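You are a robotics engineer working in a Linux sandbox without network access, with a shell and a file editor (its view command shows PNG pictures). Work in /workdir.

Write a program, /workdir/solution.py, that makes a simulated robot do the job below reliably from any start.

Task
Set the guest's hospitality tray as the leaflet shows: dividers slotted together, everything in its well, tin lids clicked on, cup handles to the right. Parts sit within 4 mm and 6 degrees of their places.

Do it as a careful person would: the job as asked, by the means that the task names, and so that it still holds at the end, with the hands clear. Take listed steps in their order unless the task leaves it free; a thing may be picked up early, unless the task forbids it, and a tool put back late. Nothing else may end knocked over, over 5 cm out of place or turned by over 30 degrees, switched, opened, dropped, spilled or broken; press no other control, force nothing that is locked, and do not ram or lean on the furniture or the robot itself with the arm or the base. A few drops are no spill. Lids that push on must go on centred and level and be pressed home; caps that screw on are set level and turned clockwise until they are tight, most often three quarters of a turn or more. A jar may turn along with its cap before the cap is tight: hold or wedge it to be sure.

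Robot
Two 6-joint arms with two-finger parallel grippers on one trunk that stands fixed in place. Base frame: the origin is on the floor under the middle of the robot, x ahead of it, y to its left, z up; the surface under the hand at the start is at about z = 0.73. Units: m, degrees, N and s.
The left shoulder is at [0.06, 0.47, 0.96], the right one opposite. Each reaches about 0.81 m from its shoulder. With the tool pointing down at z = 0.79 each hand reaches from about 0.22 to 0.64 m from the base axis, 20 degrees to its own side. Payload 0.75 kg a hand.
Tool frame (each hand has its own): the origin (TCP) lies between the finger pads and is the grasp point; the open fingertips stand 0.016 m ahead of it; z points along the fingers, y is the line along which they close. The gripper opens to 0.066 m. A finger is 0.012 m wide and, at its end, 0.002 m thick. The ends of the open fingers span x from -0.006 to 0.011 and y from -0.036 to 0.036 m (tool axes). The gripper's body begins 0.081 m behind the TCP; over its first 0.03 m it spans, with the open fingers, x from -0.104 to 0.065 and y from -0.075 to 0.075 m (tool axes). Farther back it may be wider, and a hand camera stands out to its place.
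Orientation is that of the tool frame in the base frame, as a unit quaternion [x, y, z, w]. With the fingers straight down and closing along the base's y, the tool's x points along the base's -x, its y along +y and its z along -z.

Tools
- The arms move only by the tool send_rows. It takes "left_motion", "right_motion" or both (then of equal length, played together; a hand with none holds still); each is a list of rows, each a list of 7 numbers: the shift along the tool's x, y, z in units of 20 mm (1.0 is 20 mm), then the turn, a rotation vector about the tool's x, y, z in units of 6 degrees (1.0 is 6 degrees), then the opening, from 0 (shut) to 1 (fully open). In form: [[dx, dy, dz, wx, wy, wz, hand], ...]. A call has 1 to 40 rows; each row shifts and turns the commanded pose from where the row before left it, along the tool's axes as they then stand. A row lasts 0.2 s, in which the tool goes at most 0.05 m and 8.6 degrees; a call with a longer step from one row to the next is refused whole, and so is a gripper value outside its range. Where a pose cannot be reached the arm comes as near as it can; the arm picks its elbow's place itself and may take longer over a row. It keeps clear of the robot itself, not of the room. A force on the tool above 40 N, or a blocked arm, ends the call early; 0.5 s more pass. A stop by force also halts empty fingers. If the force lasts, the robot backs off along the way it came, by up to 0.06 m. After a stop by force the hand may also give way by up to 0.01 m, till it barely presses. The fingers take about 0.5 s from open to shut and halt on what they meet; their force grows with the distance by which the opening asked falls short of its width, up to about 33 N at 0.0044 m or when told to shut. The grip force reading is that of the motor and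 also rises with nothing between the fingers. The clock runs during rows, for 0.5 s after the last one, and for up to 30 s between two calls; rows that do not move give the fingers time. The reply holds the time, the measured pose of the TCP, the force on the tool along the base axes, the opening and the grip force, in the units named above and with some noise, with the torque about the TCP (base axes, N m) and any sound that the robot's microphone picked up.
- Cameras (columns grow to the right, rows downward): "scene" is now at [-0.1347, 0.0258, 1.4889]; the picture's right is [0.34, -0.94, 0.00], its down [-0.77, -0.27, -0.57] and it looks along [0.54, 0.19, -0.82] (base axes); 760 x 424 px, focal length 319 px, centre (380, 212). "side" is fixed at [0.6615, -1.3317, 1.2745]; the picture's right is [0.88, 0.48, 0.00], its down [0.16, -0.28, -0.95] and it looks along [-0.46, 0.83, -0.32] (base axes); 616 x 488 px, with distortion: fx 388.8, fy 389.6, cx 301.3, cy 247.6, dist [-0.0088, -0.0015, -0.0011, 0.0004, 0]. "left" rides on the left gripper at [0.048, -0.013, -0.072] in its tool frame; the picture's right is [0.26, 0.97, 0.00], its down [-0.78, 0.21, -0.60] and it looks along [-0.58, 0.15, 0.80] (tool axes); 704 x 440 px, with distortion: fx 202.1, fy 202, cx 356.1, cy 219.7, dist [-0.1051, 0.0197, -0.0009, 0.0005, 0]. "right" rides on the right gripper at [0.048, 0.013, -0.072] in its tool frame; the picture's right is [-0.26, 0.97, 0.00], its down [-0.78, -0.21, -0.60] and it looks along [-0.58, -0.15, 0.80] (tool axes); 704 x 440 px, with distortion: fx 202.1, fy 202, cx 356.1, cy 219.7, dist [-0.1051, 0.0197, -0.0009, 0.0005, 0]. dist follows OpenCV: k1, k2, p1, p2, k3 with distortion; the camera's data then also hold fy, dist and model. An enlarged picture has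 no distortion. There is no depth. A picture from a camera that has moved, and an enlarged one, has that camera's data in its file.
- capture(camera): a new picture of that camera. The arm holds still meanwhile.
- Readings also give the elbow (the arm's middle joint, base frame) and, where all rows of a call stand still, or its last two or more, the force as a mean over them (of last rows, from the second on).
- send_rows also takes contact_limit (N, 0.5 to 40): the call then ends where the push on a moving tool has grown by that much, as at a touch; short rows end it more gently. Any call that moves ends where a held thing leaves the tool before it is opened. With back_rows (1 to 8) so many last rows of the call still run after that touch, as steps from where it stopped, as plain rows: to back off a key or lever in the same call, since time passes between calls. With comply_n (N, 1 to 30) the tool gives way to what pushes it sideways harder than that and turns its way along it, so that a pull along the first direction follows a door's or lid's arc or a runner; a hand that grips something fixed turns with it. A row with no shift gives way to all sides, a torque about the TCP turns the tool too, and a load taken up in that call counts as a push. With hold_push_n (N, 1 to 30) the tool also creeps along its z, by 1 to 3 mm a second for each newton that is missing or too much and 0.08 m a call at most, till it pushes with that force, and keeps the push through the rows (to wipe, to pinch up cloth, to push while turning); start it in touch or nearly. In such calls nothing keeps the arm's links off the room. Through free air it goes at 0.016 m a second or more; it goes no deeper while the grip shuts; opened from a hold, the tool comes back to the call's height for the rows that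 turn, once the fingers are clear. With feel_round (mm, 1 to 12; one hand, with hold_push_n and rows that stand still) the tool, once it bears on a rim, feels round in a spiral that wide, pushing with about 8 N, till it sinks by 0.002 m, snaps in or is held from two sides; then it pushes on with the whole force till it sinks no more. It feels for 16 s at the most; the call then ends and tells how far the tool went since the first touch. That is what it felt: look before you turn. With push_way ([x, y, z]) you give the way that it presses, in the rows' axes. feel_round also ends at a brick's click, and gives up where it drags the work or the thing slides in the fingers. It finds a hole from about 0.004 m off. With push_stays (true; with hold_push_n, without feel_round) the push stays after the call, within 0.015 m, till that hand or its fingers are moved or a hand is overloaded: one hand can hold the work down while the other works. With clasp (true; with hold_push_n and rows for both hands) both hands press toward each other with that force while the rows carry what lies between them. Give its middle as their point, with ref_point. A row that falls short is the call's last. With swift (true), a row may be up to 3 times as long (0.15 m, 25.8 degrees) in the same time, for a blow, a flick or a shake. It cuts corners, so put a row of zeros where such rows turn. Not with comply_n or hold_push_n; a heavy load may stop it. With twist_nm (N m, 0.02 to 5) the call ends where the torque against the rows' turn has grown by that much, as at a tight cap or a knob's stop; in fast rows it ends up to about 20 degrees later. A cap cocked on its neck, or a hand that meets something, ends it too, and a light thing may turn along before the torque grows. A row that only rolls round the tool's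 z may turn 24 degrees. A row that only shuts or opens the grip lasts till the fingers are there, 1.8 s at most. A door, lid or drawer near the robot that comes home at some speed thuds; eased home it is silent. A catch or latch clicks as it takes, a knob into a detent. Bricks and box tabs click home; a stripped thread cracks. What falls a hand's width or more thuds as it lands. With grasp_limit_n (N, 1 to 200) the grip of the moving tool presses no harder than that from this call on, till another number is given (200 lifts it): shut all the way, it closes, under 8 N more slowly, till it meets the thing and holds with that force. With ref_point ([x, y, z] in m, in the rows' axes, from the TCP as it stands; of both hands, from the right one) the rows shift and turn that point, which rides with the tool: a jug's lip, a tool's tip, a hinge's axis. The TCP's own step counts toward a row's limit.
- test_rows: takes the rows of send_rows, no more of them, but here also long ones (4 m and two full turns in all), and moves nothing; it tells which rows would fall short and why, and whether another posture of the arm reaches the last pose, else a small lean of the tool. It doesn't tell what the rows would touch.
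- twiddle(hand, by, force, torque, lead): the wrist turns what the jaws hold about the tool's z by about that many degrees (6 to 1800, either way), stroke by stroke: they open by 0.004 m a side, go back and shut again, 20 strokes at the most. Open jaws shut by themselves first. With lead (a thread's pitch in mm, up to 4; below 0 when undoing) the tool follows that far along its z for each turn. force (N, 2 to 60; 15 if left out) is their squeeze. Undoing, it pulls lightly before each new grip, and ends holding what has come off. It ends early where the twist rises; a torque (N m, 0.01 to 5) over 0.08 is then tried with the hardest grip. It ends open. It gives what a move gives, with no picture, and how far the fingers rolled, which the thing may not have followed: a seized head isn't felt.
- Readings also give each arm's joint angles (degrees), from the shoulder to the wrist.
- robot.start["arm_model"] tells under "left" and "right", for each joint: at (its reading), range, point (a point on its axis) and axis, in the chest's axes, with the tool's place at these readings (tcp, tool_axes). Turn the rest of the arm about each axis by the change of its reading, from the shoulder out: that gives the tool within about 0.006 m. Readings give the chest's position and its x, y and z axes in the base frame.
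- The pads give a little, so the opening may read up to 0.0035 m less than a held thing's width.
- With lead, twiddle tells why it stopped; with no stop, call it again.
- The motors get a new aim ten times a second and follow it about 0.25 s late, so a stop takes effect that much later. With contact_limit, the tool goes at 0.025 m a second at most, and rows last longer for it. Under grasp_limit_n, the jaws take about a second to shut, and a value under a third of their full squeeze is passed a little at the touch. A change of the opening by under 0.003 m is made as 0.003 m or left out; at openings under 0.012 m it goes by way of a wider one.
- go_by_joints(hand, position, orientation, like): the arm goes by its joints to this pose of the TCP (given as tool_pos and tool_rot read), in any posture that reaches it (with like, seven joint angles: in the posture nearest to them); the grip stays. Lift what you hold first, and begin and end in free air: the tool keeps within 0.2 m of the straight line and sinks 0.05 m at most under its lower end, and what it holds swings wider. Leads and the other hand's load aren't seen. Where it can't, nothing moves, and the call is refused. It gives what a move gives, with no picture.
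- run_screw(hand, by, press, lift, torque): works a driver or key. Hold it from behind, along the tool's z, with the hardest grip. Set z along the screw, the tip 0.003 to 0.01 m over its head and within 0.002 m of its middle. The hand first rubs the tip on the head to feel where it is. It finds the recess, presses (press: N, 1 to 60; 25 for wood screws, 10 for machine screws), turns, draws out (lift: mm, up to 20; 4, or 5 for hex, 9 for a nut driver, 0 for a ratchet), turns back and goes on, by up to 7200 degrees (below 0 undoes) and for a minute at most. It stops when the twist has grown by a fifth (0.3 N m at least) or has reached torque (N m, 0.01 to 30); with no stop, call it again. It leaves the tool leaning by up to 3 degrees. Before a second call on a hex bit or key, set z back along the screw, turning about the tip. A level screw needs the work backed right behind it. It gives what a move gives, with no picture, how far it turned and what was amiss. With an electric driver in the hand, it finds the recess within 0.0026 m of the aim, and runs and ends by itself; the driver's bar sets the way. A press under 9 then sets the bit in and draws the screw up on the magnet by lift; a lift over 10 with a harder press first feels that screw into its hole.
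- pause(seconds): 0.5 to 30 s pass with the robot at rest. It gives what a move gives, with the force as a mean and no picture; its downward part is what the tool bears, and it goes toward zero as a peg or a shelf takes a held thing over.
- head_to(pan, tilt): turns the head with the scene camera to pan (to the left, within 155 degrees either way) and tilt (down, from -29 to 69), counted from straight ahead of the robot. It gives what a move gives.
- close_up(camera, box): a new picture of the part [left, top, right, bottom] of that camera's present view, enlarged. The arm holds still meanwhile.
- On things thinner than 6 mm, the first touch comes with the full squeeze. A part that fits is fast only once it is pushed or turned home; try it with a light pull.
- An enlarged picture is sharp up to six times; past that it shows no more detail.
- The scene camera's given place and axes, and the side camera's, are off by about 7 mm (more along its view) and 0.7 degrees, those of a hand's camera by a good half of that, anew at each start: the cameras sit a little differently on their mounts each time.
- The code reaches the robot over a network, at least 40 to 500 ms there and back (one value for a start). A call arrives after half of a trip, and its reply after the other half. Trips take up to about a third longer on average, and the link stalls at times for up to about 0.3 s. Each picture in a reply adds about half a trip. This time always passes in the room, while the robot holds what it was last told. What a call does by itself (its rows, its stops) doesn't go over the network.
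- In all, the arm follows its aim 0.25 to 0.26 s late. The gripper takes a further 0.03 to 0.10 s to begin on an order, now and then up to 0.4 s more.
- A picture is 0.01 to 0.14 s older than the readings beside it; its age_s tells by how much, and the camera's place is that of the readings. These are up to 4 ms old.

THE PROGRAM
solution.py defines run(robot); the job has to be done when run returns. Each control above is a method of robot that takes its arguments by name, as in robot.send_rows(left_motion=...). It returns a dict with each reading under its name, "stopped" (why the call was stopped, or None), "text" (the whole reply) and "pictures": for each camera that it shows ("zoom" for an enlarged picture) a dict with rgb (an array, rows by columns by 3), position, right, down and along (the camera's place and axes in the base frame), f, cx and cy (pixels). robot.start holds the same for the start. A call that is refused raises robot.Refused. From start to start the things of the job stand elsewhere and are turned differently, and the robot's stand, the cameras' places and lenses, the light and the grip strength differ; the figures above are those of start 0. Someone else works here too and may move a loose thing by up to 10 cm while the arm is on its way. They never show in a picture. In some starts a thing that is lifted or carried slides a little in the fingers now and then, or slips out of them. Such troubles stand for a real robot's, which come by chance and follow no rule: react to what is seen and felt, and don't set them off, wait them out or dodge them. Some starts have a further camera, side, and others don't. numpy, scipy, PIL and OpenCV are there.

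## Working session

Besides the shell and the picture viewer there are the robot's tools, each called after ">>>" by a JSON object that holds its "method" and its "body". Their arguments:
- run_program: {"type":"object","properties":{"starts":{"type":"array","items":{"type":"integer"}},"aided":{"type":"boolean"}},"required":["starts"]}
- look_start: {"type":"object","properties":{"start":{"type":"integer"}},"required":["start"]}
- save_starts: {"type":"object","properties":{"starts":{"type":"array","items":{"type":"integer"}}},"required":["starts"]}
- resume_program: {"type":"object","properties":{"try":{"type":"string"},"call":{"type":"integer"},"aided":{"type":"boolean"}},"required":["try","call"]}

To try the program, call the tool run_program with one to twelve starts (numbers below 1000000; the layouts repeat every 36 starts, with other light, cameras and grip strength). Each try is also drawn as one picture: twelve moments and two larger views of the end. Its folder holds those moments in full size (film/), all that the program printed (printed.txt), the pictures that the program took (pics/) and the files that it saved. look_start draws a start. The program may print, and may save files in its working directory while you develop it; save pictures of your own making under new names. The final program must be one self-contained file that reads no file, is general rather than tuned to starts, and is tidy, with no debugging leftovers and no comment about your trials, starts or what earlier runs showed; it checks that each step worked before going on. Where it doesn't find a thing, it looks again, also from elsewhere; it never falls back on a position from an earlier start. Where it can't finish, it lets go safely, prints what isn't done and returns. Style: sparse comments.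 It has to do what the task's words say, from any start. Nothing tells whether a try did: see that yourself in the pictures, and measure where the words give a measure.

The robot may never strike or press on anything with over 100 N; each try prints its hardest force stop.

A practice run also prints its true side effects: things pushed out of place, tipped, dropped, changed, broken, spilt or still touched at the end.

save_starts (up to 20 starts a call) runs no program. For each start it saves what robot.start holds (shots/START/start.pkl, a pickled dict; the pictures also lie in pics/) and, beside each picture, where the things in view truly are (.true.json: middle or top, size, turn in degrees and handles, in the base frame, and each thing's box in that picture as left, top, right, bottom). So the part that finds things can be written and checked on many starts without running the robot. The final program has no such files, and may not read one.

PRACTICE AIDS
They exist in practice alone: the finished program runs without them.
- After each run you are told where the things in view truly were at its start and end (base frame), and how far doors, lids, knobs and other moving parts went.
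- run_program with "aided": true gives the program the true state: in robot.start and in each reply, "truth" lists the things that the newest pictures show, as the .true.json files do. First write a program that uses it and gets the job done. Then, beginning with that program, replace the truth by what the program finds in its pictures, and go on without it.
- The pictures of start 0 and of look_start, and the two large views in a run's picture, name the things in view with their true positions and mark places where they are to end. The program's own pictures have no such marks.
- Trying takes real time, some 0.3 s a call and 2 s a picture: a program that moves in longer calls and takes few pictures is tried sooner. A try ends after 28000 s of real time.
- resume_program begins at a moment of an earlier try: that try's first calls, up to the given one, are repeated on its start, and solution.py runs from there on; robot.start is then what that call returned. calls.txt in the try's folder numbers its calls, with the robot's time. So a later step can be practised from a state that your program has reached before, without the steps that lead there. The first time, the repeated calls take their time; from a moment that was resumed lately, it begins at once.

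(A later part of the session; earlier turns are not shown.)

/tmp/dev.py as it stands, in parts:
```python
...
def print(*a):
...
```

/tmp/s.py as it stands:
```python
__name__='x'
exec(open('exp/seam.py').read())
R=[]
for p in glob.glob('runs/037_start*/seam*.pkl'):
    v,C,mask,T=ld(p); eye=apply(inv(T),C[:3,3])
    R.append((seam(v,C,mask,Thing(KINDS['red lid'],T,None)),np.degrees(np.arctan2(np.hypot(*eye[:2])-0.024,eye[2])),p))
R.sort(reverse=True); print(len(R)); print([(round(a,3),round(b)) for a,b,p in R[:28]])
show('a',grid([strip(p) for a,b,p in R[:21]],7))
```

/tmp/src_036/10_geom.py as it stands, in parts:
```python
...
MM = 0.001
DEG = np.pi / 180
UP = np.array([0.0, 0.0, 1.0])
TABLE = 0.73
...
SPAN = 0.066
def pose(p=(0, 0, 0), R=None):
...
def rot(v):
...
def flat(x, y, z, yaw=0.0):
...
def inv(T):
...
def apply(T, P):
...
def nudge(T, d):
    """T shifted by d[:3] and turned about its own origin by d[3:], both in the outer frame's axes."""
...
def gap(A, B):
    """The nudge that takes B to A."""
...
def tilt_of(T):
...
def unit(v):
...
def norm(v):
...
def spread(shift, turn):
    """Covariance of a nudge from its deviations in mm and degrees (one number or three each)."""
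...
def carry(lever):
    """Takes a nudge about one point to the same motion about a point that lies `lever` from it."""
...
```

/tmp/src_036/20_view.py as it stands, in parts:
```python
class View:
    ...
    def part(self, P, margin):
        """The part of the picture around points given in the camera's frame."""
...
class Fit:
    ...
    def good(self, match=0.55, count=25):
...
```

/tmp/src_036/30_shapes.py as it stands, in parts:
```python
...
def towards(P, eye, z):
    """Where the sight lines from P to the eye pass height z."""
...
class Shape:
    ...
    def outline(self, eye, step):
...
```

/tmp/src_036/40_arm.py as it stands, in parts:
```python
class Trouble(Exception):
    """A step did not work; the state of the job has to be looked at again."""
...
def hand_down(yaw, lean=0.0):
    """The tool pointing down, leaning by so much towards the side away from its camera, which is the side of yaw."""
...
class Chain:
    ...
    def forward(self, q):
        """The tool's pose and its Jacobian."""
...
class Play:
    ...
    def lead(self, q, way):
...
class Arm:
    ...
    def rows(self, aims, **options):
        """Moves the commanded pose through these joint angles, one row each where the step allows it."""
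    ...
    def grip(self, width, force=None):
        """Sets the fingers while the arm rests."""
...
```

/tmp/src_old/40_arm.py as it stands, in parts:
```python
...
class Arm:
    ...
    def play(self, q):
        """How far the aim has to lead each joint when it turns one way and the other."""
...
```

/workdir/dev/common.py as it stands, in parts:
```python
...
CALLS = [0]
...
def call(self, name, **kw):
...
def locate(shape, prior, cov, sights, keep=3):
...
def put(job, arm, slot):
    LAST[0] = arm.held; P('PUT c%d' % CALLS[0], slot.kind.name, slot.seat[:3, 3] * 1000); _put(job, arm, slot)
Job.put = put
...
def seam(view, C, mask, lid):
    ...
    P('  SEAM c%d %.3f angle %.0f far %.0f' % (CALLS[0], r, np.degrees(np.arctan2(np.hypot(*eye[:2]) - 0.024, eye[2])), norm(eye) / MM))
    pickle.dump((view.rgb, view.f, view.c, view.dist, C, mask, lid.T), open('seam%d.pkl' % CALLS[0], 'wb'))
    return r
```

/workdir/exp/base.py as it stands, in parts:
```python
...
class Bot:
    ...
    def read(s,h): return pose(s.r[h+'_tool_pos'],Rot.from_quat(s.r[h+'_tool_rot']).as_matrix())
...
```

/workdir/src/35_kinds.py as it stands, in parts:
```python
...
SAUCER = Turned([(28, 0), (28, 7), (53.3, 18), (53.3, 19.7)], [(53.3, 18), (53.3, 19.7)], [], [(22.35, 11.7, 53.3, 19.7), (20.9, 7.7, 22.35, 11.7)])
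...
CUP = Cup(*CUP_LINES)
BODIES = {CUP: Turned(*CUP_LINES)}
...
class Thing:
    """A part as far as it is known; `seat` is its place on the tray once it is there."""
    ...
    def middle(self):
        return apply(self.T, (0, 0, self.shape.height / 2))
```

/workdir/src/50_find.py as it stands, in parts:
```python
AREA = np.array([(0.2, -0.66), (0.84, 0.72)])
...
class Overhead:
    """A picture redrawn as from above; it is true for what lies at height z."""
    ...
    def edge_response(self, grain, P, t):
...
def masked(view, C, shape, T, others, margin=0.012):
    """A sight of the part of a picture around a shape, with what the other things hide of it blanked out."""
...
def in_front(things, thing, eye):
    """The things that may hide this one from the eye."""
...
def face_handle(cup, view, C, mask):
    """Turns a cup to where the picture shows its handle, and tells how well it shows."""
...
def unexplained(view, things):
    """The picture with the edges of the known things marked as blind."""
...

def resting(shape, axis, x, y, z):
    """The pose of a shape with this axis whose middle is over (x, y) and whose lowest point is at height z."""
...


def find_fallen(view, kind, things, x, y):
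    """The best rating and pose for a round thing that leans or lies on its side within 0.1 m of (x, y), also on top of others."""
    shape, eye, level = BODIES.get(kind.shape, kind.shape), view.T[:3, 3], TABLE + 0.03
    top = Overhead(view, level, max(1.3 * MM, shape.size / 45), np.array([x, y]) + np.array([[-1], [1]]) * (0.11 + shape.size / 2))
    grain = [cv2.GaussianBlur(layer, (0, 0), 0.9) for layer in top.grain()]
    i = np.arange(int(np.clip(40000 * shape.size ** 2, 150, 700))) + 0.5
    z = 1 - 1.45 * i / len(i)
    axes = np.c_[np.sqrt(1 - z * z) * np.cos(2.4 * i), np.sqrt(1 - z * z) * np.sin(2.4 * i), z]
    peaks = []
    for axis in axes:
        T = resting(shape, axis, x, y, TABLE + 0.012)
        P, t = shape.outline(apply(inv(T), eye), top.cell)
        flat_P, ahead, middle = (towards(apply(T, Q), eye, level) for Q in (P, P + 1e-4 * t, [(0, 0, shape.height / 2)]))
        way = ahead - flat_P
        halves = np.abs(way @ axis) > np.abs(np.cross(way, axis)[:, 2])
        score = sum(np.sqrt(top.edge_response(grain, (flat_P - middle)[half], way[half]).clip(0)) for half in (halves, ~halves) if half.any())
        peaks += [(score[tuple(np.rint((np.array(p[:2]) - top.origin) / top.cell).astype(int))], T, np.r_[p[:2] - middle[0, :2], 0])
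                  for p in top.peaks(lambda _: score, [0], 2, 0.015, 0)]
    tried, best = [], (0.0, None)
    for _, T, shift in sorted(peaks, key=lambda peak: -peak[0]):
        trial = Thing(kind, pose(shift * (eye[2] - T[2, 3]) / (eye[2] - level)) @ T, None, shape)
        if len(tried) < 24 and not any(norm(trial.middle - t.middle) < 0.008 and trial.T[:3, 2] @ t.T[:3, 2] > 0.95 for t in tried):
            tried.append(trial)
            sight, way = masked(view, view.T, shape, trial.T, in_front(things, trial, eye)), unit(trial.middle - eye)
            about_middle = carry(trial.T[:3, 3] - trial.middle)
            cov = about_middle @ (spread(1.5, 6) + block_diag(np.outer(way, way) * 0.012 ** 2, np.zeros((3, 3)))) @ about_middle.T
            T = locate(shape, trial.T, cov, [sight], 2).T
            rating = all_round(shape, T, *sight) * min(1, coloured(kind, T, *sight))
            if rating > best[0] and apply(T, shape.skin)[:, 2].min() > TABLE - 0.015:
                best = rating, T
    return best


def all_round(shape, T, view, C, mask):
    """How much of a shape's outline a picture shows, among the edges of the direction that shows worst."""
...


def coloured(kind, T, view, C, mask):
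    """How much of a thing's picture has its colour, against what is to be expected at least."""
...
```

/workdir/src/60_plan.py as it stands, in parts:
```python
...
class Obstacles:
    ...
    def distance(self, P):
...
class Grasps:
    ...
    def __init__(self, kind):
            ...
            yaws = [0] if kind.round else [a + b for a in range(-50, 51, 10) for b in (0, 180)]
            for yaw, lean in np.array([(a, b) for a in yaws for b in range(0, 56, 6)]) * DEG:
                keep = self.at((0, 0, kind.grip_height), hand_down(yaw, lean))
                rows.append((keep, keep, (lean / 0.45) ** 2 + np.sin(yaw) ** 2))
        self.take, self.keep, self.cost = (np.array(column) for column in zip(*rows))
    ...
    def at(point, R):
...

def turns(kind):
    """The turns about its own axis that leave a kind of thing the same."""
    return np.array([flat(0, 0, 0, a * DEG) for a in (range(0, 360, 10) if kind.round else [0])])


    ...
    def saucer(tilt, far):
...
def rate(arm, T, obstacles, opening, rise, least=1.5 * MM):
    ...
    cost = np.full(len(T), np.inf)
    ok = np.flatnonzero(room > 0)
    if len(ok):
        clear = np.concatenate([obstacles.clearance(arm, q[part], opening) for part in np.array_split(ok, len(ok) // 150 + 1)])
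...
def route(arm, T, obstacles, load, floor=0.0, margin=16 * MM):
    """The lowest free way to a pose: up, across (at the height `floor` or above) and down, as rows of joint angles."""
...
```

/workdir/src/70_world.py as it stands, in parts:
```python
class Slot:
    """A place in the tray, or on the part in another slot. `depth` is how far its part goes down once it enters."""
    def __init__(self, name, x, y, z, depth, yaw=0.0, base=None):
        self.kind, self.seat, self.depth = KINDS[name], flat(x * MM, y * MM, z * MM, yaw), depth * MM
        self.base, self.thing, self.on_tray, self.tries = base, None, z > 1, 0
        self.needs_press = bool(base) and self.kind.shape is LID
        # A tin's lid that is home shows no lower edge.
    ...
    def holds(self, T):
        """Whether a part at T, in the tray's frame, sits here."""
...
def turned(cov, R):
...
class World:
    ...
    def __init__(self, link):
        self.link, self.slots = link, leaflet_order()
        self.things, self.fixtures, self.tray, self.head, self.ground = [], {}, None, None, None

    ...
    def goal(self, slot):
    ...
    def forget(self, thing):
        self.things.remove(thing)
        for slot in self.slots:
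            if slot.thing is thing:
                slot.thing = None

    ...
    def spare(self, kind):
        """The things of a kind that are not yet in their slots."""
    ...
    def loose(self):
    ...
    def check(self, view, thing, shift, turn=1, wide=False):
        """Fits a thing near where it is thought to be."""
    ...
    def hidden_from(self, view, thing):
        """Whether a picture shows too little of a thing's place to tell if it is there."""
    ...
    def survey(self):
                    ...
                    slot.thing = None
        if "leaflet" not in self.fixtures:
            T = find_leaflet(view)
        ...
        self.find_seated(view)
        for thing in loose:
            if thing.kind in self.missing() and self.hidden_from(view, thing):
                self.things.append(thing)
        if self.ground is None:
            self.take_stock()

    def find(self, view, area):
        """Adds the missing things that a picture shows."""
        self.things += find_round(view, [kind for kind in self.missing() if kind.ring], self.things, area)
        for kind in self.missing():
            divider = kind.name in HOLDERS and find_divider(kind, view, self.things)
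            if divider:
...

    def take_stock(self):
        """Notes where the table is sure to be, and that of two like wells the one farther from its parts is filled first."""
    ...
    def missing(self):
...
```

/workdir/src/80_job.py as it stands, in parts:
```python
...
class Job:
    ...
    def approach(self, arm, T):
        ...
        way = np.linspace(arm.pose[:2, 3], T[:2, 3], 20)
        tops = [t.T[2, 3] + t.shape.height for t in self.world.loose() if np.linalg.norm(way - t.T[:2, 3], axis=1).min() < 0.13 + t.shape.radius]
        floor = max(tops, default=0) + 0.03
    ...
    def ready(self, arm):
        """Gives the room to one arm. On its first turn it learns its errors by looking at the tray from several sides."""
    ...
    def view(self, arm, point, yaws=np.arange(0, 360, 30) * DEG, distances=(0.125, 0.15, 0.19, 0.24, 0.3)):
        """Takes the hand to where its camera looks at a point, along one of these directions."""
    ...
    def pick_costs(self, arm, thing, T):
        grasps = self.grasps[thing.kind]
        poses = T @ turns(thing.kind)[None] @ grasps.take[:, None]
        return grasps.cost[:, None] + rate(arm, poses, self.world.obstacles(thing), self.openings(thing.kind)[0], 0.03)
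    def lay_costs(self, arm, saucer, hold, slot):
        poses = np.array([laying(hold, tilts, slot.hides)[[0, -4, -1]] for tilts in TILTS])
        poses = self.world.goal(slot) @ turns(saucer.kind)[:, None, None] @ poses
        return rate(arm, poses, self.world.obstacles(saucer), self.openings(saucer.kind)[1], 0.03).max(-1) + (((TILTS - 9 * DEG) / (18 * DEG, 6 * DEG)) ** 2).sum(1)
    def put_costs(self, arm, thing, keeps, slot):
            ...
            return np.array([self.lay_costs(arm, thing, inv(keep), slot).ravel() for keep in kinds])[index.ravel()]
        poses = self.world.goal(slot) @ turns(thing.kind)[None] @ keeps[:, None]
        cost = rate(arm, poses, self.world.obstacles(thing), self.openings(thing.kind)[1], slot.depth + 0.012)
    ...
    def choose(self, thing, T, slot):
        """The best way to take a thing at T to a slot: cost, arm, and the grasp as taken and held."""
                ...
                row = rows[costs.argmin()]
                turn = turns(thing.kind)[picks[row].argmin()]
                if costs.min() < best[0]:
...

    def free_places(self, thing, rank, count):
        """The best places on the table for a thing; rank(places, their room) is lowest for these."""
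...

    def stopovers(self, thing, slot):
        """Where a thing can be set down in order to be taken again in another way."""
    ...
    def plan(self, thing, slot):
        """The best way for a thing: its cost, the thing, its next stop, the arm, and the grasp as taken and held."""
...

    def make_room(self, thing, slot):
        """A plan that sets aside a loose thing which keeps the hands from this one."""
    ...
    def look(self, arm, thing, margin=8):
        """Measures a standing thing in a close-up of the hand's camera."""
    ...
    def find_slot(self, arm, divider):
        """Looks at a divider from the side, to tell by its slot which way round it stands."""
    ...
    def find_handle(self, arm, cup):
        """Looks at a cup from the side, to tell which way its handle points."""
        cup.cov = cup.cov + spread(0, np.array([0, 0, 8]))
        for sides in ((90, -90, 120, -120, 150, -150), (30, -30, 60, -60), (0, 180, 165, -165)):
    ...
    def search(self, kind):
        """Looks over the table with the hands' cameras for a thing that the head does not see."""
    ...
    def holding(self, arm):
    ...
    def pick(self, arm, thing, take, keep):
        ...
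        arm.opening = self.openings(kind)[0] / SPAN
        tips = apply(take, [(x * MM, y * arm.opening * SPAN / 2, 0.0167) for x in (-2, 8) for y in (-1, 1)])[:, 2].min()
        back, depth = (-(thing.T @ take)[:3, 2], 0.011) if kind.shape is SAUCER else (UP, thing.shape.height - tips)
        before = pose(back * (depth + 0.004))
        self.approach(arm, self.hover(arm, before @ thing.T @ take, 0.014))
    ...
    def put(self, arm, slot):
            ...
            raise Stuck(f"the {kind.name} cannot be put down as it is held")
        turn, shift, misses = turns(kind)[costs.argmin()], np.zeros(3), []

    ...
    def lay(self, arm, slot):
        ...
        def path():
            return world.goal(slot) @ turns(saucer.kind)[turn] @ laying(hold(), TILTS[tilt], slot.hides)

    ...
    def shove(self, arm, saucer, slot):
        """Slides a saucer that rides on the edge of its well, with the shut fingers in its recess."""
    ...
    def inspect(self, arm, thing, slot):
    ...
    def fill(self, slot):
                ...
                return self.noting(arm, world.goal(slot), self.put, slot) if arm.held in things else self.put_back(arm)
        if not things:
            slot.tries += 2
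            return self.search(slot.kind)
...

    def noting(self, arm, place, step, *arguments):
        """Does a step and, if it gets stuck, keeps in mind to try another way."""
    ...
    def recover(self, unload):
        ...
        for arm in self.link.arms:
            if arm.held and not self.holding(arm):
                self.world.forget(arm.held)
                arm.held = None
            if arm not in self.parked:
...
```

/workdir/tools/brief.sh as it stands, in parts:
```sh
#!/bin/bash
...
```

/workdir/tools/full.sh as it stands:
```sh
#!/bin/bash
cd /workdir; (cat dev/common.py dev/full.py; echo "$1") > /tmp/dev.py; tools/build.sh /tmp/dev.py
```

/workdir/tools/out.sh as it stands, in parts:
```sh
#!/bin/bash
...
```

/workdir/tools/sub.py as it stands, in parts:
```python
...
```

```bash
cd /workdir && python - <<'E'
exec(open('tools/sub.py').read())
sub(K,'''        return apply(self.T, (0, 0, self.shape.height / 2))
''','''        return apply(self.T, (0, 0, self.shape.height / 2))

    @property
    def top(self):
        return apply(self.T, self.shape.skin)[:, 2].max()

    @property
    def fallen(self):
        """Whether a loose round thing does not stand upright on the table."""
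        return self.seat is None and bool(self.kind.ring) and (tilt_of(self.T) > 5 * DEG or self.T[2, 3] > TABLE + 0.005)
''')
cut(F,'def find_fallen','def all_round','''def find_fallen(view, kind, things, x, y):
    """A round thing that leans or lies within 0.1 m of (x, y), also on top of others, and how well it shows."""
    shape, eye, level = BODIES.get(kind.shape, kind.shape), view.T[:3, 3], TABLE + 0.03
    top = Overhead(view, level, max(1.3 * MM, shape.size / 45), np.array([x, y]) + np.array([[-1], [1]]) * (0.11 + shape.size / 2))
    grain = [cv2.GaussianBlur(layer, (0, 0), 0.9) for layer in top.grain()]
    count, peaks = int(np.clip(40000 * shape.size ** 2, 150, 700)), []
    for i, z in enumerate(np.linspace(0.999, -0.45, count)):
        axis = np.array([np.sqrt(1 - z * z) * np.cos(2.4 * i), np.sqrt(1 - z * z) * np.sin(2.4 * i), z])
        T = resting(shape, rot(unit(np.cross(UP, axis)) * np.arccos(z)), x, y, TABLE + 0.012)
        P, t = shape.outline(apply(inv(T), eye), top.cell)
        P, ahead, middle = (towards(apply(T, Q), eye, level) for Q in (P, P + 1e-4 * t, [(0, 0, shape.height / 2)]))
        lengthwise = np.abs((ahead - P) @ axis) > np.abs(np.cross(ahead - P, axis)[:, 2])
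        score = sum(np.sqrt(top.edge_response(grain, (P - middle)[part], (ahead - P)[part]).clip(0)) for part in (lengthwise, ~lengthwise) if part.any())
        for *at, _ in top.peaks(lambda _: score, [0], 2, 0.015, 0):
            shift = np.r_[at - middle[0, :2], 0] * (eye[2] - T[2, 3]) / (eye[2] - level)
            peaks.append((score[tuple(np.rint((at - top.origin) / top.cell).astype(int))], Thing(kind, pose(shift) @ T, None)))
    tried, best = [], (None, 0.0)
    for _, trial in sorted(peaks, key=lambda peak: -peak[0]):
        if len(tried) < 24 and not any(norm(trial.middle - t.middle) < 0.008 and trial.T[:3, 2] @ t.T[:3, 2] > 0.95 for t in tried):
            tried.append(copy.copy(trial))
            sight = masked(view, view.T, trial.shape, trial.T, in_front(things, trial, eye))
            along, about_middle = np.r_[unit(trial.middle - eye), 0, 0, 0], carry(trial.T[:3, 3] - trial.middle)
            trial.cov = about_middle @ (spread(1.5, 6) + np.outer(along, along) * 0.012 ** 2) @ about_middle.T
            trial.T = locate(shape, trial.T, trial.cov, [sight], 2).T
            rating = all_round(shape, trial.T, *sight) * min(1, coloured(kind, trial.T, *sight))
            if rating > best[1] and apply(trial.T, shape.skin)[:, 2].min() > TABLE - 0.015:
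                best = trial, rating
                if trial.shape is CUP:
                    face_handle(trial, *sight)
    return best


''')
cut(F,'def resting','def find_fallen','''def resting(shape, R, x, y, z):
    """The pose of a shape turned by R whose middle is over (x, y) and whose lowest point is at height z."""
    return pose((*((x, y) - R[:2, 2] * shape.height / 2), z - (shape.skin @ R[2]).min()), R)


''')
sub(W,"self.things, self.fixtures, self.tray, self.head, self.ground = [], {}, None, None, None","self.things, self.lost, self.fixtures, self.tray, self.head, self.ground = [], [], {}, None, None, None")
sub(W,'''        self.things.remove(thing)
        for slot in self.slots:
            if slot.thing is thing:''','''        self.things.remove(thing)
        self.lost.append(thing)
        for slot in self.slots:
            if slot.thing is thing:''')
cut(W,'''        for slot in self.slots:
            if slot.thing and not any(top.base''','''        if "leaflet" not in''','')
sub(W,'''        for thing in loose:
            if thing.kind in self.missing() and self.hidden_from(view, thing):
                self.things.append(thing)
''','''        for thing in loose:
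            if thing.kind in self.missing() and not any(t.kind is thing.kind and norm(t.middle - thing.middle) < 0.01 for t in self.things):
                (self.things if self.hidden_from(view, thing) else self.lost).append(thing)
        self.find_lost(view)
        for slot in self.slots:
            if slot.thing and not any(top.base is slot and top.thing for top in self.slots):
                fit = self.check(view, slot.thing, 1.5, 6)
                moved = gap(fit.T, slot.thing.T)
                if fit.shown >= 40 and not (fit.good(0.42) and norm(moved[:3]) < 3 * MM and (slot.kind.round or abs(moved[5]) < 4 * DEG)):
                    slot.thing = None
''')
sub(W,'''    def take_stock(self):''','''    def find_lost(self, view):
        """Adds the missing things that have fallen, each looked for first where it was last."""
        for lost in self.lost[::-1]:
            if lost.kind.ring and lost.kind in self.missing():
                rest, best = unexplained(view, self.things), (None, 0.5)
                spots = lost.middle[:2] + 0.18 * (np.array(list(np.ndindex(7, 13))) - (3, 6))
                for x, y in sorted(spots[((spots > AREA[0]) & (spots < AREA[1])).all(1)], key=lambda p: norm(p - lost.middle[:2])):
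                    if best[1] < 0.65:
                        best = max(best, find_fallen(rest, lost.kind, self.things, x, y), key=lambda found: found[1])
                self.things += filter(None, best[:1])
        self.lost = [thing for thing in {thing.kind: thing for thing in self.lost}.values() if thing.kind in self.missing()]

    def take_stock(self):''')
# grasps
sub(PL,'''            for yaw, lean in np.array([(a, b) for a in yaws for b in range(0, 56, 6)]) * DEG:
                keep = self.at((0, 0, kind.grip_height), hand_down(yaw, lean))
                rows.append((keep, keep, (lean / 0.45) ** 2 + np.sin(yaw) ** 2))''','''            for yaw, lean in np.array([(a, b) for a in yaws for b in (*range(0, 56, 6), 66, 78, 90, 105, 120)]) * DEG:
                keep = self.at((0, 0, kind.grip_height), hand_down(yaw, lean))
                rows.append((keep, keep, (min(lean, 1) / 0.45) ** 2 + np.sin(yaw) ** 2))''')
sub(PL,"    ok = np.flatnonzero(room > 0)\n","    ok = np.flatnonzero((room > 0) & (T[:, 2, 2] < -np.cos(64 * DEG)))\n")
sub(PL,'''def turns(kind):
    """The turns about its own axis that leave a kind of thing the same."""
    return np.array([flat(0, 0, 0, a * DEG) for a in (range(0, 360, 10) if kind.round else [0])])
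''','''def turns(free):
    """The turns about its own axis that are open to a thing."""
    return np.array([flat(0, 0, 0, a * DEG) for a in (range(0, 360, 10) if free else [0])])
''')
sub(W,"        self.base, self.thing, self.on_tray, self.tries = base, None, z > 1, 0\n","        self.base, self.thing, self.on_tray, self.tries, self.turns = base, None, z > 1, 0, turns(self.kind.round)\n")
sub(J,"poses = T @ turns(thing.kind)[None] @ grasps.take","poses = T @ turns(thing.kind.round)[None] @ grasps.take")
sub(J,"@ turns(saucer.kind)[:, None, None] @","@ slot.turns[:, None, None] @")
sub(J,"@ turns(thing.kind)[None] @ keeps","@ slot.turns[None] @ keeps")
sub(J,"turn = turns(thing.kind)[picks","turn = turns(thing.kind.round)[picks")
sub(J,"turns(kind)[costs.argmin()]","slot.turns[costs.argmin()]")
sub(J,"@ turns(saucer.kind)[turn] @","@ slot.turns[turn] @")
sub(J,"tops = [t.T[2, 3] + t.shape.height for t","tops = [t.top for t")
sub(J,'''        tips = apply(take, [(x * MM, y * arm.opening * SPAN / 2, 0.0167) for x in (-2, 8) for y in (-1, 1)])[:, 2].min()
        back, depth = (-(thing.T @ take)[:3, 2], 0.011) if kind.shape is SAUCER else (UP, thing.shape.height - tips)
''','''        tips = apply(thing.T @ take, [(x * MM, y * arm.opening * SPAN / 2, 0.0167) for x in (-2, 8) for y in (-1, 1)])
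        across = (thing.T @ keep)[:3, 1]
        back = -(thing.T @ take)[:3, 2] if kind.shape is SAUCER else unit(UP - across * across[2])
        depth = 0.011 if kind.shape is SAUCER else (apply(thing.T, kind.shape.skin) @ back).max() - (tips @ back).min()
''')
sub(J,'''    def make_room(self, thing, slot):''','''    def right(self, thing):
        """A plan that stands a fallen thing on the table, or else lays it so that this can be done next."""
        world, best = self.world, (np.inf,)
        stops = self.free_places(thing, lambda P, room: np.abs(np.min([np.linalg.norm(P - arm.chain.base, axis=1) for arm in self.link.arms], 0) - 0.52) - 3 * room, 6, 0.08)
        for stop in stops:
            stop.turns = turns(True)
            cost, *how = self.choose(thing, thing.T, stop)
            best = min(best, (cost, thing, stop, *how), key=lambda way: way[0])
        for stop, yaw in [(stop, a * DEG) for stop in stops[:2] for a in range(0, 360, 30)] if best[0] > 18 else []:
            T, lying = resting(thing.shape, rot((0, 0, yaw)) @ thing.T[:3, :3], *world.goal(stop)[:3, 3]), copy.copy(stop)
            lying.seat, lying.turns = inv(world.tray.T) @ T, turns(thing.kind.round)
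            then = self.choose(thing, T, stop)[0]
            if then + 4 < best[0]:
                cost, *how = self.choose(thing, thing.T, lying)
                best = min(best, (cost + then, thing, lying, *how), key=lambda way: way[0])
        return best

    def make_room(self, thing, slot):''')
cut(J,'    def free_places','    def stopovers','''    def free_places(self, thing, rank, count, apart=0.0):
        """The best places on the table for a thing; rank(places, their room) is lowest for these."""
        world, places = self.world, []
        grid = np.array([(x, y, TABLE) for x in np.arange(0.28, 0.7, 0.03) for y in np.arange(-0.6, 0.61, 0.03)
                         if cv2.pointPolygonTest(world.ground, (x, y), True) > 0.01])
        obstacles = world.obstacles(thing)
        obstacles.boxes = obstacles.boxes[1:]
        room = obstacles.distance(grid + UP * 0.005) - thing.shape.radius
        grid, room = grid[room > 0.02], room[room > 0.02]
        for p in grid[np.argsort(rank(grid, room))]:
            if len(places) < count and all(norm(p - other) > apart for other in places):
                places.append(p)
        return [Slot(thing.kind.name, *apply(inv(world.tray.T), p) / MM, 2) for p in places]

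''')
sub(J,'''        cup.cov = cup.cov + spread(0, np.array([0, 0, 8]))''','''        cup.cov = cup.cov + turned(spread(0, np.array([0, 0, 8])), cup.T[:3, :3])''')
cut(J,'''        if not things:
            slot.tries += 2''','''    def noting''','''        fallen = max((t for t in world.loose() if t.fallen), key=lambda t: t.top, default=None)
        if fallen and fallen not in things and slot.tries < 5:
            return self.move(fallen, None)
        if not things:
            slot.tries += 2
            return self.search(slot.kind)
        for thing in things:
            arm = self.nearer_arm(thing.middle)
            if thing.seat is not None and (slot.holds(thing.seat) or slot.needs_press and norm((thing.seat - slot.seat)[:3, 3]) < 0.012):
                self.view(self.ready(arm), thing.middle)
                self.judge(arm, thing, slot)
                if slot.thing or slot not in world.slots:
                    return
            if thing.shape is SAUCER and norm((thing.T - world.goal(slot))[:2, 3]) < 0.02 and slot.tries % 3:
                return self.shove(self.ready(arm), thing, slot)
        things = [t for t in things if t is fallen or t.seat is not None and norm((t.seat - slot.seat)[:2, 3]) < 0.03] or things
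        self.move(min(things, key=lambda t: self.choose(t, t.T, slot)[0] if things[1:] else 0), slot)

    def move(self, thing, slot):
        """Takes a thing towards a slot or, with none given, stands it on the table."""
        arm = self.nearer_arm(apply(thing.T, (getattr(thing.shape, "slot", 0) * MM, 0, 0)))
        if thing.seat is None and isinstance(thing.shape, Divider):
            self.find_slot(self.ready(arm), thing)
        elif thing.seat is None and thing.shape is CUP:
            self.find_handle(self.ready(arm), thing)
        elif thing.fallen:
            self.view(self.ready(arm), thing.middle)
            self.look(arm, thing, 25)
        way = self.plan(thing, slot) if slot else (np.inf,)
        if way[0] > 25 and (thing.fallen or not slot):
            way = min(way, self.right(thing), key=lambda way: way[0])
        if not np.isfinite(way[0]) and not slot:
            raise Trouble(f"the {thing.kind.name} is out of reach")
        _, thing, target, arm, take, keep = way if np.isfinite(way[0]) else self.make_room(thing, slot)
        self.noting(arm, thing.T, self.pick, thing, take, keep)
        self.noting(arm, self.world.goal(target), self.put, target)

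''')
sub(J,'''            if arm.held and not self.holding(arm):
                self.world.forget(arm.held)''','''            if arm.held and not self.holding(arm):
                arm.held.T = arm.pose @ arm.hold
                self.world.forget(arm.held)''')
E
cat > exp/lying.py <<'E'
exec(open('tools/lib.py').read())
import time
rng=np.random.default_rng(int(sys.argv[1]))
for k in range(9):
    s=rng.choice([5,18,27,44,46,47,48]); done=rng.choice([2,4,6,8,9,10,14,16,18])
    job=offline(s,done); w=job.world
    if k==0: print(np.degrees(job.link.arms[0].chain.low),np.degrees(job.link.arms[0].chain.high))
    w.take_stock(); slot=w.slots[done]; t=w.spare(slot.kind)[0]; home=t.middle
    for _ in range(200):
        p=home+(w.goal(slot)[:3,3]-home)*rng.random()+rng.normal(size=3)*0.03
        t.T=resting(t.shape,rot((0,0,rng.random()*6.28))@rot((0,np.pi/2,0))@rot((0,0,-0.95 if t.shape is CUP else 0)),p[0],p[1],TABLE)
        if t.shape is SAUCER: t.T=resting(t.shape,rot((0,0,rng.random()*6.28))@rot((0,0.2,0)),p[0],p[1],TABLE)
        o=w.obstacles(t); o.boxes=o.boxes[1:]
        if o.distance(apply(t.T,t.shape.skin)).min()>0.002: break
    t0=time.time(); a=job.plan(t,slot); t1=time.time(); b=job.right(t)
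    f=lambda x: 'inf' if not np.isfinite(x[0]) else '%.1f %s %s lam %.0f'%(x[0],x[3].name,'slot' if x[2] is slot else 'tilt%.0f'%(tilt_of(x[2].seat)/DEG),np.degrees(np.arccos(-x[5][2,2])))
    print(s,slot.kind.name,(t.middle*1000).round(),'heading %.0f'%np.degrees(np.arctan2(-t.T[1,2],-t.T[0,2])),'plan',f(a),'| right',f(b),'%.0f %.0f s'%(t1-t0,time.time()-t1),flush=True)
E
for i in 1 2 3; do python exp/lying.py $i > /tmp/ly$i.txt 2>&1 & done; wait; cat /tmp/ly?.txt
```

```text
[-175.0025  -92.7789   -9.2088 -174.967  -105.0465 -175.0536] [174.9975  81.2211 166.7912 175.033  125.9535 174.9464]
44 red tin [ 501. -231.  754.] heading 81 plan 5.4 right slot lam 42 | right 5.4 right tilt0 lam 42 0 0 s
27 red tin [ 555. -209.  754.] heading 44 plan 7.3 right slot lam 48 | right 7.1 right tilt0 lam 48 0 0 s
44 saucer [352. 243. 745.] heading -29 plan 4.1 left slot lam 71 | right 2.0 left tilt0 lam 71 1 1 s
44 sugar bowl [590. 171. 758.] heading 9 plan 13.3 left tilt0 lam 54 | right 8.8 left tilt0 lam 54 1 0 s
48 mild capsule [ 383. -314.  746.] heading 176 plan 10.6 right slot lam 54 | right 7.0 right tilt0 lam 54 0 0 s
46 saucer [367. 380. 745.] heading 138 plan 3.0 left slot lam 71 | right 2.3 left tilt0 lam 71 0 1 s
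5 milk [ 636. -213.  746.] heading 167 plan inf | right inf 0 1 s
47 saucer [328. 302. 745.] heading -179 plan 5.8 left slot lam 71 | right 3.9 left tilt0 lam 71 0 1 s
18 green tin [ 595. -284.  754.] heading -151 plan inf | right inf 0 1 s
[-175.0049  -92.7721   -9.2294 -174.9622 -105.0284 -175.05  ] [174.9951  81.2279 166.7706 175.0378 125.9716 174.95  ]
47 milk [ 621. -159.  746.] heading 22 plan inf | right inf 0 1 s
18 mild capsule [ 351. -196.  746.] heading 168 plan 9.7 right slot lam 54 | right 7.3 right tilt0 lam 54 0 0 s
48 saucer [367. 291. 745.] heading -142 plan 4.4 left slot lam 71 | right 1.9 left tilt0 lam 71 1 1 s
48 mild capsule [ 387. -293.  746.] heading 141 plan 12.8 right slot lam 48 | right 9.5 right tilt0 lam 48 0 0 s
44 sugar bowl [653. 435. 758.] heading -178 plan inf | right 12.9 left tilt90 lam 105 0 1 s
48 mild capsule [275. -92. 746.] heading 171 plan inf | right inf 0 1 s
47 sugar bowl [611. 420. 758.] heading -19 plan inf | right 11.0 left tilt90 lam 78 0 1 s
46 cup [544. 382. 759.] heading -87 plan 8.7 left slot lam 42 | right 5.1 left tilt0 lam 42 0 0 s
18 red tin [ 607. -225.  754.] heading 76 plan 4.8 right slot lam 42 | right 5.0 right tilt0 lam 42 0 0 s
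[-175.0049  -92.7721   -9.2294 -174.9622 -105.0284 -175.05  ] [174.9951  81.2279 166.7706 175.0378 125.9716 174.95  ]
47 strong capsule [ 410. -222.  746.] heading -39 plan inf | right inf 0 2 s
48 red tin [ 492. -198.  754.] heading -78 plan 8.5 right slot lam 54 | right 8.0 right tilt0 lam 54 0 0 s
Traceback (most recent call last):
  File "/workdir/exp/lying.py", line 8, in <module>
    w.take_stock(); slot=w.slots[done]; t=w.spare(slot.kind)[0]; home=t.middle
                                          ~~~~~~~~~~~~~~~~~~^^^
IndexError: list index out of range
```

```bash
cd /workdir && python - <<'E'
s=open('exp/lying.py').read()
s=s.replace("w.take_stock(); slot=w.slots[done];","slot=w.slots[done]; keep=list(w.slots); w.take_stock(); w.slots[:]=keep;").replace("range(9)","range(14)")
s=s.replace("    print(s,slot","    if np.isfinite(b[0]): print('ok',end=' '); continue\n    print('room %.0f'%(1000*o.distance(apply(t.T,t.shape.skin)).min()),[(x.name,round(job.pick_costs(x,t,t.T).min(),1)) for x in job.link.arms],end=' ')\n    print(s,slot")
open('exp/lying.py','w').write(s)
E
for i in 1 2 3 4; do python exp/lying.py $i > /tmp/ly$i.txt 2>&1 & done; wait; cat /tmp/ly?.txt | grep -v "^\[-175"
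```

```text
ok ok ok ok Traceback (most recent call last):
  File "/workdir/exp/lying.py", line 6, in <module>
    job=offline(s,done); w=job.world
  File "<string>", line 36, in offline
  File "<string>", line 39, in seat
IndexError: list index out of range
room 19 [('left', np.float64(inf)), ('right', np.float64(inf))] 47 milk [ 613. -204.  746.] heading 48 plan inf | right inf 0 1 s
ok ok ok ok room 33 [('left', np.float64(inf)), ('right', np.float64(7.4))] 46 red tin [ 652. -151.  754.] heading -73 plan inf | right inf 0 1 s
ok ok ok ok ok ok room 8 [('left', np.float64(inf)), ('right', np.float64(inf))] 48 mild capsule [ 392. -301.  746.] heading -78 plan inf | right inf 0 1 s
ok [-175.0049  -92.7721   -9.2294 -174.9622 -105.0284 -175.05  ] [174.9951  81.2279 166.7706 175.0378 125.9716 174.95  ]
room 3 [('left', np.float64(inf)), ('right', np.float64(inf))] 47 strong capsule [ 410. -222.  746.] heading -39 plan inf | right inf 0 3 s
ok Traceback (most recent call last):
  File "/workdir/exp/lying.py", line 8, in <module>
    slot=w.slots[done]; keep=list(w.slots); w.take_stock(); w.slots[:]=keep; t=w.spare(slot.kind)[0]; home=t.middle
                                                                               ~~~~~~~~~~~~~~~~~~^^^
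IndexError: list index out of range
ok ok ok ok room 43 [('left', np.float64(inf)), ('right', np.float64(6.2))] 5 milk [ 605. -207.  746.] heading -42 plan inf | right inf 0 1 s
ok ok room 3 [('left', np.float64(inf)), ('right', np.float64(inf))] 44 sugar bowl [550. 214. 758.] heading -5 plan inf | right inf 0 1 s
ok ok Traceback (most recent call last):
  File "/workdir/exp/lying.py", line 6, in <module>
    job=offline(s,done); w=job.world
  File "<string>", line 36, in offline
  File "<string>", line 39, in seat
IndexError: list index out of range
```

```bash
cd /workdir && python - <<'E'
exec(open('tools/sub.py').read())
sub(J,'''        stops = self.free_places(thing, lambda P, room: np.abs(np.min([np.linalg.norm(P - arm.chain.base, axis=1) for arm in self.link.arms], 0) - 0.52) - 3 * room, 6, 0.08)
''','''        shoulder = min(self.link.arms, key=lambda arm: self.pick_costs(arm, thing, thing.T).min()).chain.base
        stops = self.free_places(thing, lambda P, room: np.abs(np.linalg.norm(P - shoulder, axis=1) - 0.48) - 3 * room, 6, 0.08)
''')
sub(J,"for stop in stops[:2] for a","for stop in stops[:3] for a")
sub(J,"        if way[0] > 25 and (thing.fallen","        if way[0] > 12 and (thing.fallen")
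sub(J,'''            way = min(way, self.right(thing), key=lambda way: way[0])
''','''            way = min(way, self.right(thing), key=lambda way: way[0] + 5 * (way[2:3] != (slot,)))
''')
E
cat > dev/drop.py <<'E'
DROPRNG = []
_travel = Job.travel
def travel(job, arm, T, floor=0.0):
    t = arm.held
    if not DROPRNG: DROPRNG.append(np.random.default_rng(int(abs(job.world.tray.T[0, 3]) * 1e6)))
    rng = DROPRNG[0]
    if t and t.kind.ring and inspect.stack()[1].function in ('put', 'lay') and DROPPED.count(t.kind.name) < 1 + (t.kind.name in ('cup', 'milk', 'saucer')) and DROPPED[-1:] != [t.kind.name] and rng.random() < PDROP:
        DROPPED.append(t.kind.name)
        path = route(arm, T, job.world.obstacles(), apply(arm.hold, t.shape.skin), floor)
        k = min(len(path) - 2, int(len(path) * rng.uniform(0.35, 1.0)))
        if k > 1:
            job.parked.discard(arm)
            rows, at = [], arm.chain.forward(arm.aim)[0]
            for i, q in enumerate(path[:k + 2]):
                d = gap(arm.chain.forward(arm.play.lead(q, 0))[0], at)
                n = int(max(norm(d[:3]) / 0.045, norm(d[3:]) / (8 * DEG))) + 1
                for _ in range(n):
                    rows.append([*(at[:3, :3].T @ d[:3] / n / 0.02), *(at[:3, :3].T @ d[3:] / n / (6 * DEG)), 0 if i < k else min(1, (t.kind.grip_width + 0.02) / SPAN)])
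                    at = nudge(at, d / n)
            for i in range(0, len(rows), 40): job.link.call('send_rows', **{arm.name + '_motion': np.array(rows[i:i + 40]).tolist()})
            arm.aim = None
            job.link.call('send_rows', **{arm.name + '_motion': [[0] * 6 + [arm.width / SPAN]] * 2})
            arm.grip(0)
            P('DROP c%d' % CALLS[0], t.kind.name, 'row %d of %d' % (k, len(path)), (arm.pose @ arm.hold)[:3, 3] * 1000, 'w %.1f' % (arm.width / MM))
            raise Trouble('test drop')
    _travel(job, arm, T, floor)
import inspect
DROPPED = []
Job.travel = travel
E
cat >> dev/common.py <<'E'
_ff = find_fallen
def find_fallen(view, kind, things, x, y):
    r = _ff(view, kind, things, x, y)
    if r[1] > 0.4: P('  FALLEN c%d' % CALLS[0], kind.name, '%.2f' % r[1], r[0].middle * 1000, 'tilt %.0f' % np.degrees(np.arccos(r[0].T[2, 2])))
    return r
E
sed -i 's/MISPLACED\\|TROUBLE/DROP\\|FALLEN\\|MISPLACED\\|TROUBLE/' tools/brief.sh
python - <<'E'
import os; os.chdir('/workdir')
exec(open('tools/sub.py').read())
sub('dev/common.py',"P('PUT c%d' % CALLS[0], slot.kind.name, slot.seat[:3, 3] * 1000)","P('PUT c%d' % CALLS[0], slot.kind.name, slot.seat[:3, 3] * 1000, 'tilt %.0f' % (tilt_of(slot.seat) / DEG))")
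sub('dev/common.py',"    pickle.dump((view.rgb, view.f, view.c, view.dist, C, mask, lid.T), open('seam%d.pkl' % CALLS[0], 'wb'))\n","")
E
cat > dev/limit.py <<'E'
_fill = Job.fill
def fill(job, slot):
    if slot.tries > 5 or CALLS[0] > LIMIT: slot.tries = 99; P('TROUBLE c%d GAVE UP' % CALLS[0], slot.kind.name); return
    _fill(job, slot)
Job.fill = fill
Job.search = lambda job, kind: (_ for _ in ()).throw(Trouble('no %s (search skipped)' % kind.name))
E
tools/full.sh "PDROP=0.4; LIMIT=2600
$(cat dev/drop.py dev/limit.py)"
```

```text
2576 solution.py
```

>>> {"method": "run_program", "body": {"starts": [1,7,20,30]}}

```text
start 1: the program ran to its end; ended at 5 s after 5 calls; force stops 0; side effects: none; picture: runs/038_start1/film.png
truly, at the start (base frame, m): hospitality tray middle [0.412, 0.018, 0.743], turned -91.0 degrees; long divider middle [0.571, -0.002, 0.751], turned -83.0 degrees; short divider middle [0.455, -0.205, 0.751], turned 7.0 degrees; strong coffee capsule middle [0.402, -0.402, 0.744], turned -178.0 degrees; strong coffee capsule middle [0.299, -0.383, 0.744], turned -99.0 degrees; mild coffee capsule middle [0.328, -0.291, 0.744], turned -52.0 degrees; mild coffee capsule middle [0.599, -0.208, 0.744], turned 6.0 degrees; milk portion middle [0.356, -0.469, 0.743], turned 5.0 degrees; milk portion middle [0.464, -0.454, 0.743], turned 108.0 degrees; green tea tin middle [0.643, -0.33, 0.76], turned 74.0 degrees; breakfast tea tin middle [0.565, -0.344, 0.76], turned -107.0 degrees; sugar bowl middle [0.648, 0.423, 0.753], turned 11.0 degrees; sugar bowl lid middle [0.542, 0.49, 0.744], turned 130.0 degrees; saucer middle [0.349, 0.318, 0.74], turned -97.0 degrees; coffee cup middle [0.477, 0.25, 0.758], turned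 -4.0 degrees; saucer middle [0.361, 0.526, 0.74], turned -96.0 degrees
truly, at the end (base frame, m): hospitality tray middle [0.412, 0.018, 0.743], turned -91.0 degrees; long divider middle [0.571, -0.002, 0.751], turned -83.0 degrees; short divider middle [0.455, -0.205, 0.751], turned 7.0 degrees; strong coffee capsule middle [0.402, -0.402, 0.744], turned -178.0 degrees; strong coffee capsule middle [0.299, -0.383, 0.744], turned -99.0 degrees; mild coffee capsule middle [0.328, -0.291, 0.744], turned -52.0 degrees; mild coffee capsule middle [0.599, -0.208, 0.744], turned 6.0 degrees; milk portion middle [0.356, -0.469, 0.743], turned 5.0 degrees; milk portion middle [0.464, -0.454, 0.743], turned 108.0 degrees; green tea tin middle [0.643, -0.33, 0.76], turned 74.0 degrees; breakfast tea tin middle [0.565, -0.344, 0.76], turned -107.0 degrees; sugar bowl middle [0.648, 0.423, 0.753], turned 11.0 degrees; sugar bowl lid middle [0.542, 0.49, 0.744], turned 130.0 degrees; saucer middle [0.349, 0.318, 0.74], turned -97.0 degrees; coffee cup middle [0.477, 0.25, 0.758], turned -4.0 degrees; saucer middle [0.361, 0.526, 0.74], turned -96.0 degrees

start 7: the program ran to its end; ended at 6 s after 5 calls; force stops 0; side effects: none; picture: runs/038_start7/film.png
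truly, at the start (base frame, m): hospitality tray middle [0.462, -0.035, 0.743], turned -93.0 degrees; long divider middle [0.628, -0.011, 0.751], turned -96.0 degrees; short divider middle [0.463, -0.257, 0.751], turned 0.0 degrees; strong coffee capsule middle [0.385, -0.34, 0.744], turned 127.0 degrees; strong coffee capsule middle [0.406, -0.473, 0.744], turned 53.0 degrees; mild coffee capsule middle [0.442, -0.407, 0.744], turned 171.0 degrees; mild coffee capsule middle [0.676, -0.336, 0.744], turned -15.0 degrees; milk portion middle [0.666, -0.266, 0.743], turned -178.0 degrees; milk portion middle [0.328, -0.418, 0.743], turned 25.0 degrees; green tea tin middle [0.678, -0.45, 0.76], turned 41.0 degrees; breakfast tea tin middle [0.6, -0.357, 0.76], turned -62.0 degrees; sugar bowl middle [0.718, 0.282, 0.753], turned -2.0 degrees; sugar bowl lid middle [0.611, 0.394, 0.744], turned -92.0 degrees; saucer middle [0.391, 0.395, 0.74], turned 175.0 degrees; coffee cup middle [0.544, 0.211, 0.758], turned 9.0 degrees; saucer middle [0.759, 0.424, 0.74], turned -118.0 degrees
truly, at the end (base frame, m): hospitality tray middle [0.462, -0.035, 0.743], turned -93.0 degrees; long divider middle [0.628, -0.011, 0.751], turned -96.0 degrees; short divider middle [0.463, -0.257, 0.751], turned 0.0 degrees; strong coffee capsule middle [0.385, -0.34, 0.744], turned 127.0 degrees; strong coffee capsule middle [0.406, -0.473, 0.744], turned 53.0 degrees; mild coffee capsule middle [0.442, -0.407, 0.744], turned 171.0 degrees; mild coffee capsule middle [0.676, -0.336, 0.744], turned -15.0 degrees; milk portion middle [0.666, -0.266, 0.743], turned -178.0 degrees; milk portion middle [0.328, -0.418, 0.743], turned 25.0 degrees; green tea tin middle [0.678, -0.45, 0.76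], turned 41.0 degrees; breakfast tea tin middle [0.6, -0.357, 0.76], turned -62.0 degrees; sugar bowl middle [0.718, 0.282, 0.753], turned -2.0 degrees; sugar bowl lid middle [0.611, 0.394, 0.744], turned -92.0 degrees; saucer middle [0.391, 0.395, 0.74], turned 175.0 degrees; coffee cup middle [0.544, 0.211, 0.758], turned 9.0 degrees; saucer middle [0.759, 0.424, 0.74], turned -118.0 degrees

start 20: the program ran to its end; ended at 4 s after 4 calls; force stops 0; side effects: none; picture: runs/038_start20/film.png
truly, at the start (base frame, m): hospitality tray middle [0.457, -0.038, 0.743], turned -87.0 degrees; long divider middle [0.63, 0.021, 0.751], turned -96.0 degrees; short divider middle [0.467, -0.262, 0.751], turned 1.0 degrees; strong coffee capsule middle [0.418, -0.327, 0.744], turned -112.0 degrees; strong coffee capsule middle [0.591, -0.378, 0.744], turned -111.0 degrees; mild coffee capsule middle [0.344, -0.48, 0.744], turned 107.0 degrees; mild coffee capsule middle [0.759, -0.422, 0.744], turned 1.0 degrees; milk portion middle [0.409, -0.392, 0.743], turned 80.0 degrees; milk portion middle [0.456, -0.514, 0.743], turned -112.0 degrees; green tea tin middle [0.575, -0.468, 0.76], turned -91.0 degrees; breakfast tea tin middle [0.612, -0.303, 0.76], turned -80.0 degrees; sugar bowl middle [0.635, 0.39, 0.753], turned -113.0 degrees; sugar bowl lid middle [0.551, 0.417, 0.744], turned -9.0 degrees; saucer middle [0.398, 0.27, 0.74], turned -103.0 degrees; coffee cup middle [0.531, 0.204, 0.758], turned 13.0 degrees; saucer middle [0.371, 0.428, 0.74], turned -58.0 degrees
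truly, at the end (base frame, m): hospitality tray middle [0.457, -0.038, 0.743], turned -87.0 degrees; long divider middle [0.63, 0.021, 0.751], turned -96.0 degrees; short divider middle [0.467, -0.262, 0.751], turned 1.0 degrees; strong coffee capsule middle [0.418, -0.327, 0.744], turned -112.0 degrees; strong coffee capsule middle [0.591, -0.378, 0.744], turned -111.0 degrees; mild coffee capsule middle [0.344, -0.48, 0.744], turned 107.0 degrees; mild coffee capsule middle [0.759, -0.422, 0.744], turned 1.0 degrees; milk portion middle [0.409, -0.392, 0.743], turned 80.0 degrees; milk portion middle [0.456, -0.514, 0.743], turned -112.0 degrees; green tea tin middle [0.575, -0.468, 0.76], turned -91.0 degrees; breakfast tea tin middle [0.612, -0.303, 0.76], turned -80.0 degrees; sugar bowl middle [0.635, 0.39, 0.753], turned -113.0 degrees; sugar bowl lid middle [0.551, 0.417, 0.744], turned -9.0 degrees; saucer middle [0.398, 0.27, 0.74], turned -103.0 degrees; coffee cup middle [0.531, 0.204, 0.758], turned 13.0 degrees; saucer middle [0.371, 0.428, 0.74], turned -58.0 degrees

start 30: the program ran to its end; ended at 5 s after 6 calls; force stops 0; side effects: none; picture: runs/038_start30/film.png
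truly, at the start (base frame, m): hospitality tray middle [0.433, -0.089, 0.743], turned -88.0 degrees; long divider middle [0.594, -0.12, 0.751], turned -88.0 degrees; short divider middle [0.413, -0.307, 0.751], turned 0.0 degrees; strong coffee capsule middle [0.527, -0.548, 0.744], turned -174.0 degrees; strong coffee capsule middle [0.293, -0.422, 0.744], turned -112.0 degrees; mild coffee capsule middle [0.28, -0.519, 0.744], turned 158.0 degrees; mild coffee capsule middle [0.426, -0.501, 0.744], turned -101.0 degrees; milk portion middle [0.581, -0.355, 0.743], turned 56.0 degrees; milk portion middle [0.343, -0.521, 0.743], turned -7.0 degrees; green tea tin middle [0.683, -0.478, 0.76], turned -175.0 degrees; breakfast tea tin middle [0.666, -0.321, 0.76], turned 98.0 degrees; sugar bowl middle [0.664, 0.347, 0.753], turned -54.0 degrees; sugar bowl lid middle [0.479, 0.41, 0.744], turned -5.0 degrees; saucer middle [0.345, 0.226, 0.74], turned 157.0 degrees; coffee cup middle [0.483, 0.162, 0.758], turned 10.0 degrees; saucer middle [0.322, 0.378, 0.74], turned -88.0 degrees
truly, at the end (base frame, m): hospitality tray middle [0.433, -0.089, 0.743], turned -88.0 degrees; long divider middle [0.594, -0.12, 0.751], turned -88.0 degrees; short divider middle [0.413, -0.307, 0.751], turned 0.0 degrees; strong coffee capsule middle [0.527, -0.548, 0.744], turned -174.0 degrees; strong coffee capsule middle [0.293, -0.422, 0.744], turned -112.0 degrees; mild coffee capsule middle [0.28, -0.519, 0.744], turned 158.0 degrees; mild coffee capsule middle [0.426, -0.501, 0.744], turned -101.0 degrees; milk portion middle [0.581, -0.355, 0.743], turned 56.0 degrees; milk portion middle [0.343, -0.521, 0.743], turned -7.0 degrees; green tea tin middle [0.683, -0.478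, 0.76], turned -175.0 degrees; breakfast tea tin middle [0.666, -0.321, 0.76], turned 98.0 degrees; sugar bowl middle [0.664, 0.347, 0.753], turned -54.0 degrees; sugar bowl lid middle [0.479, 0.41, 0.744], turned -5.0 degrees; saucer middle [0.345, 0.226, 0.74], turned 157.0 degrees; coffee cup middle [0.483, 0.162, 0.758], turned 10.0 degrees; saucer middle [0.322, 0.378, 0.74], turned -88.0 degrees
```

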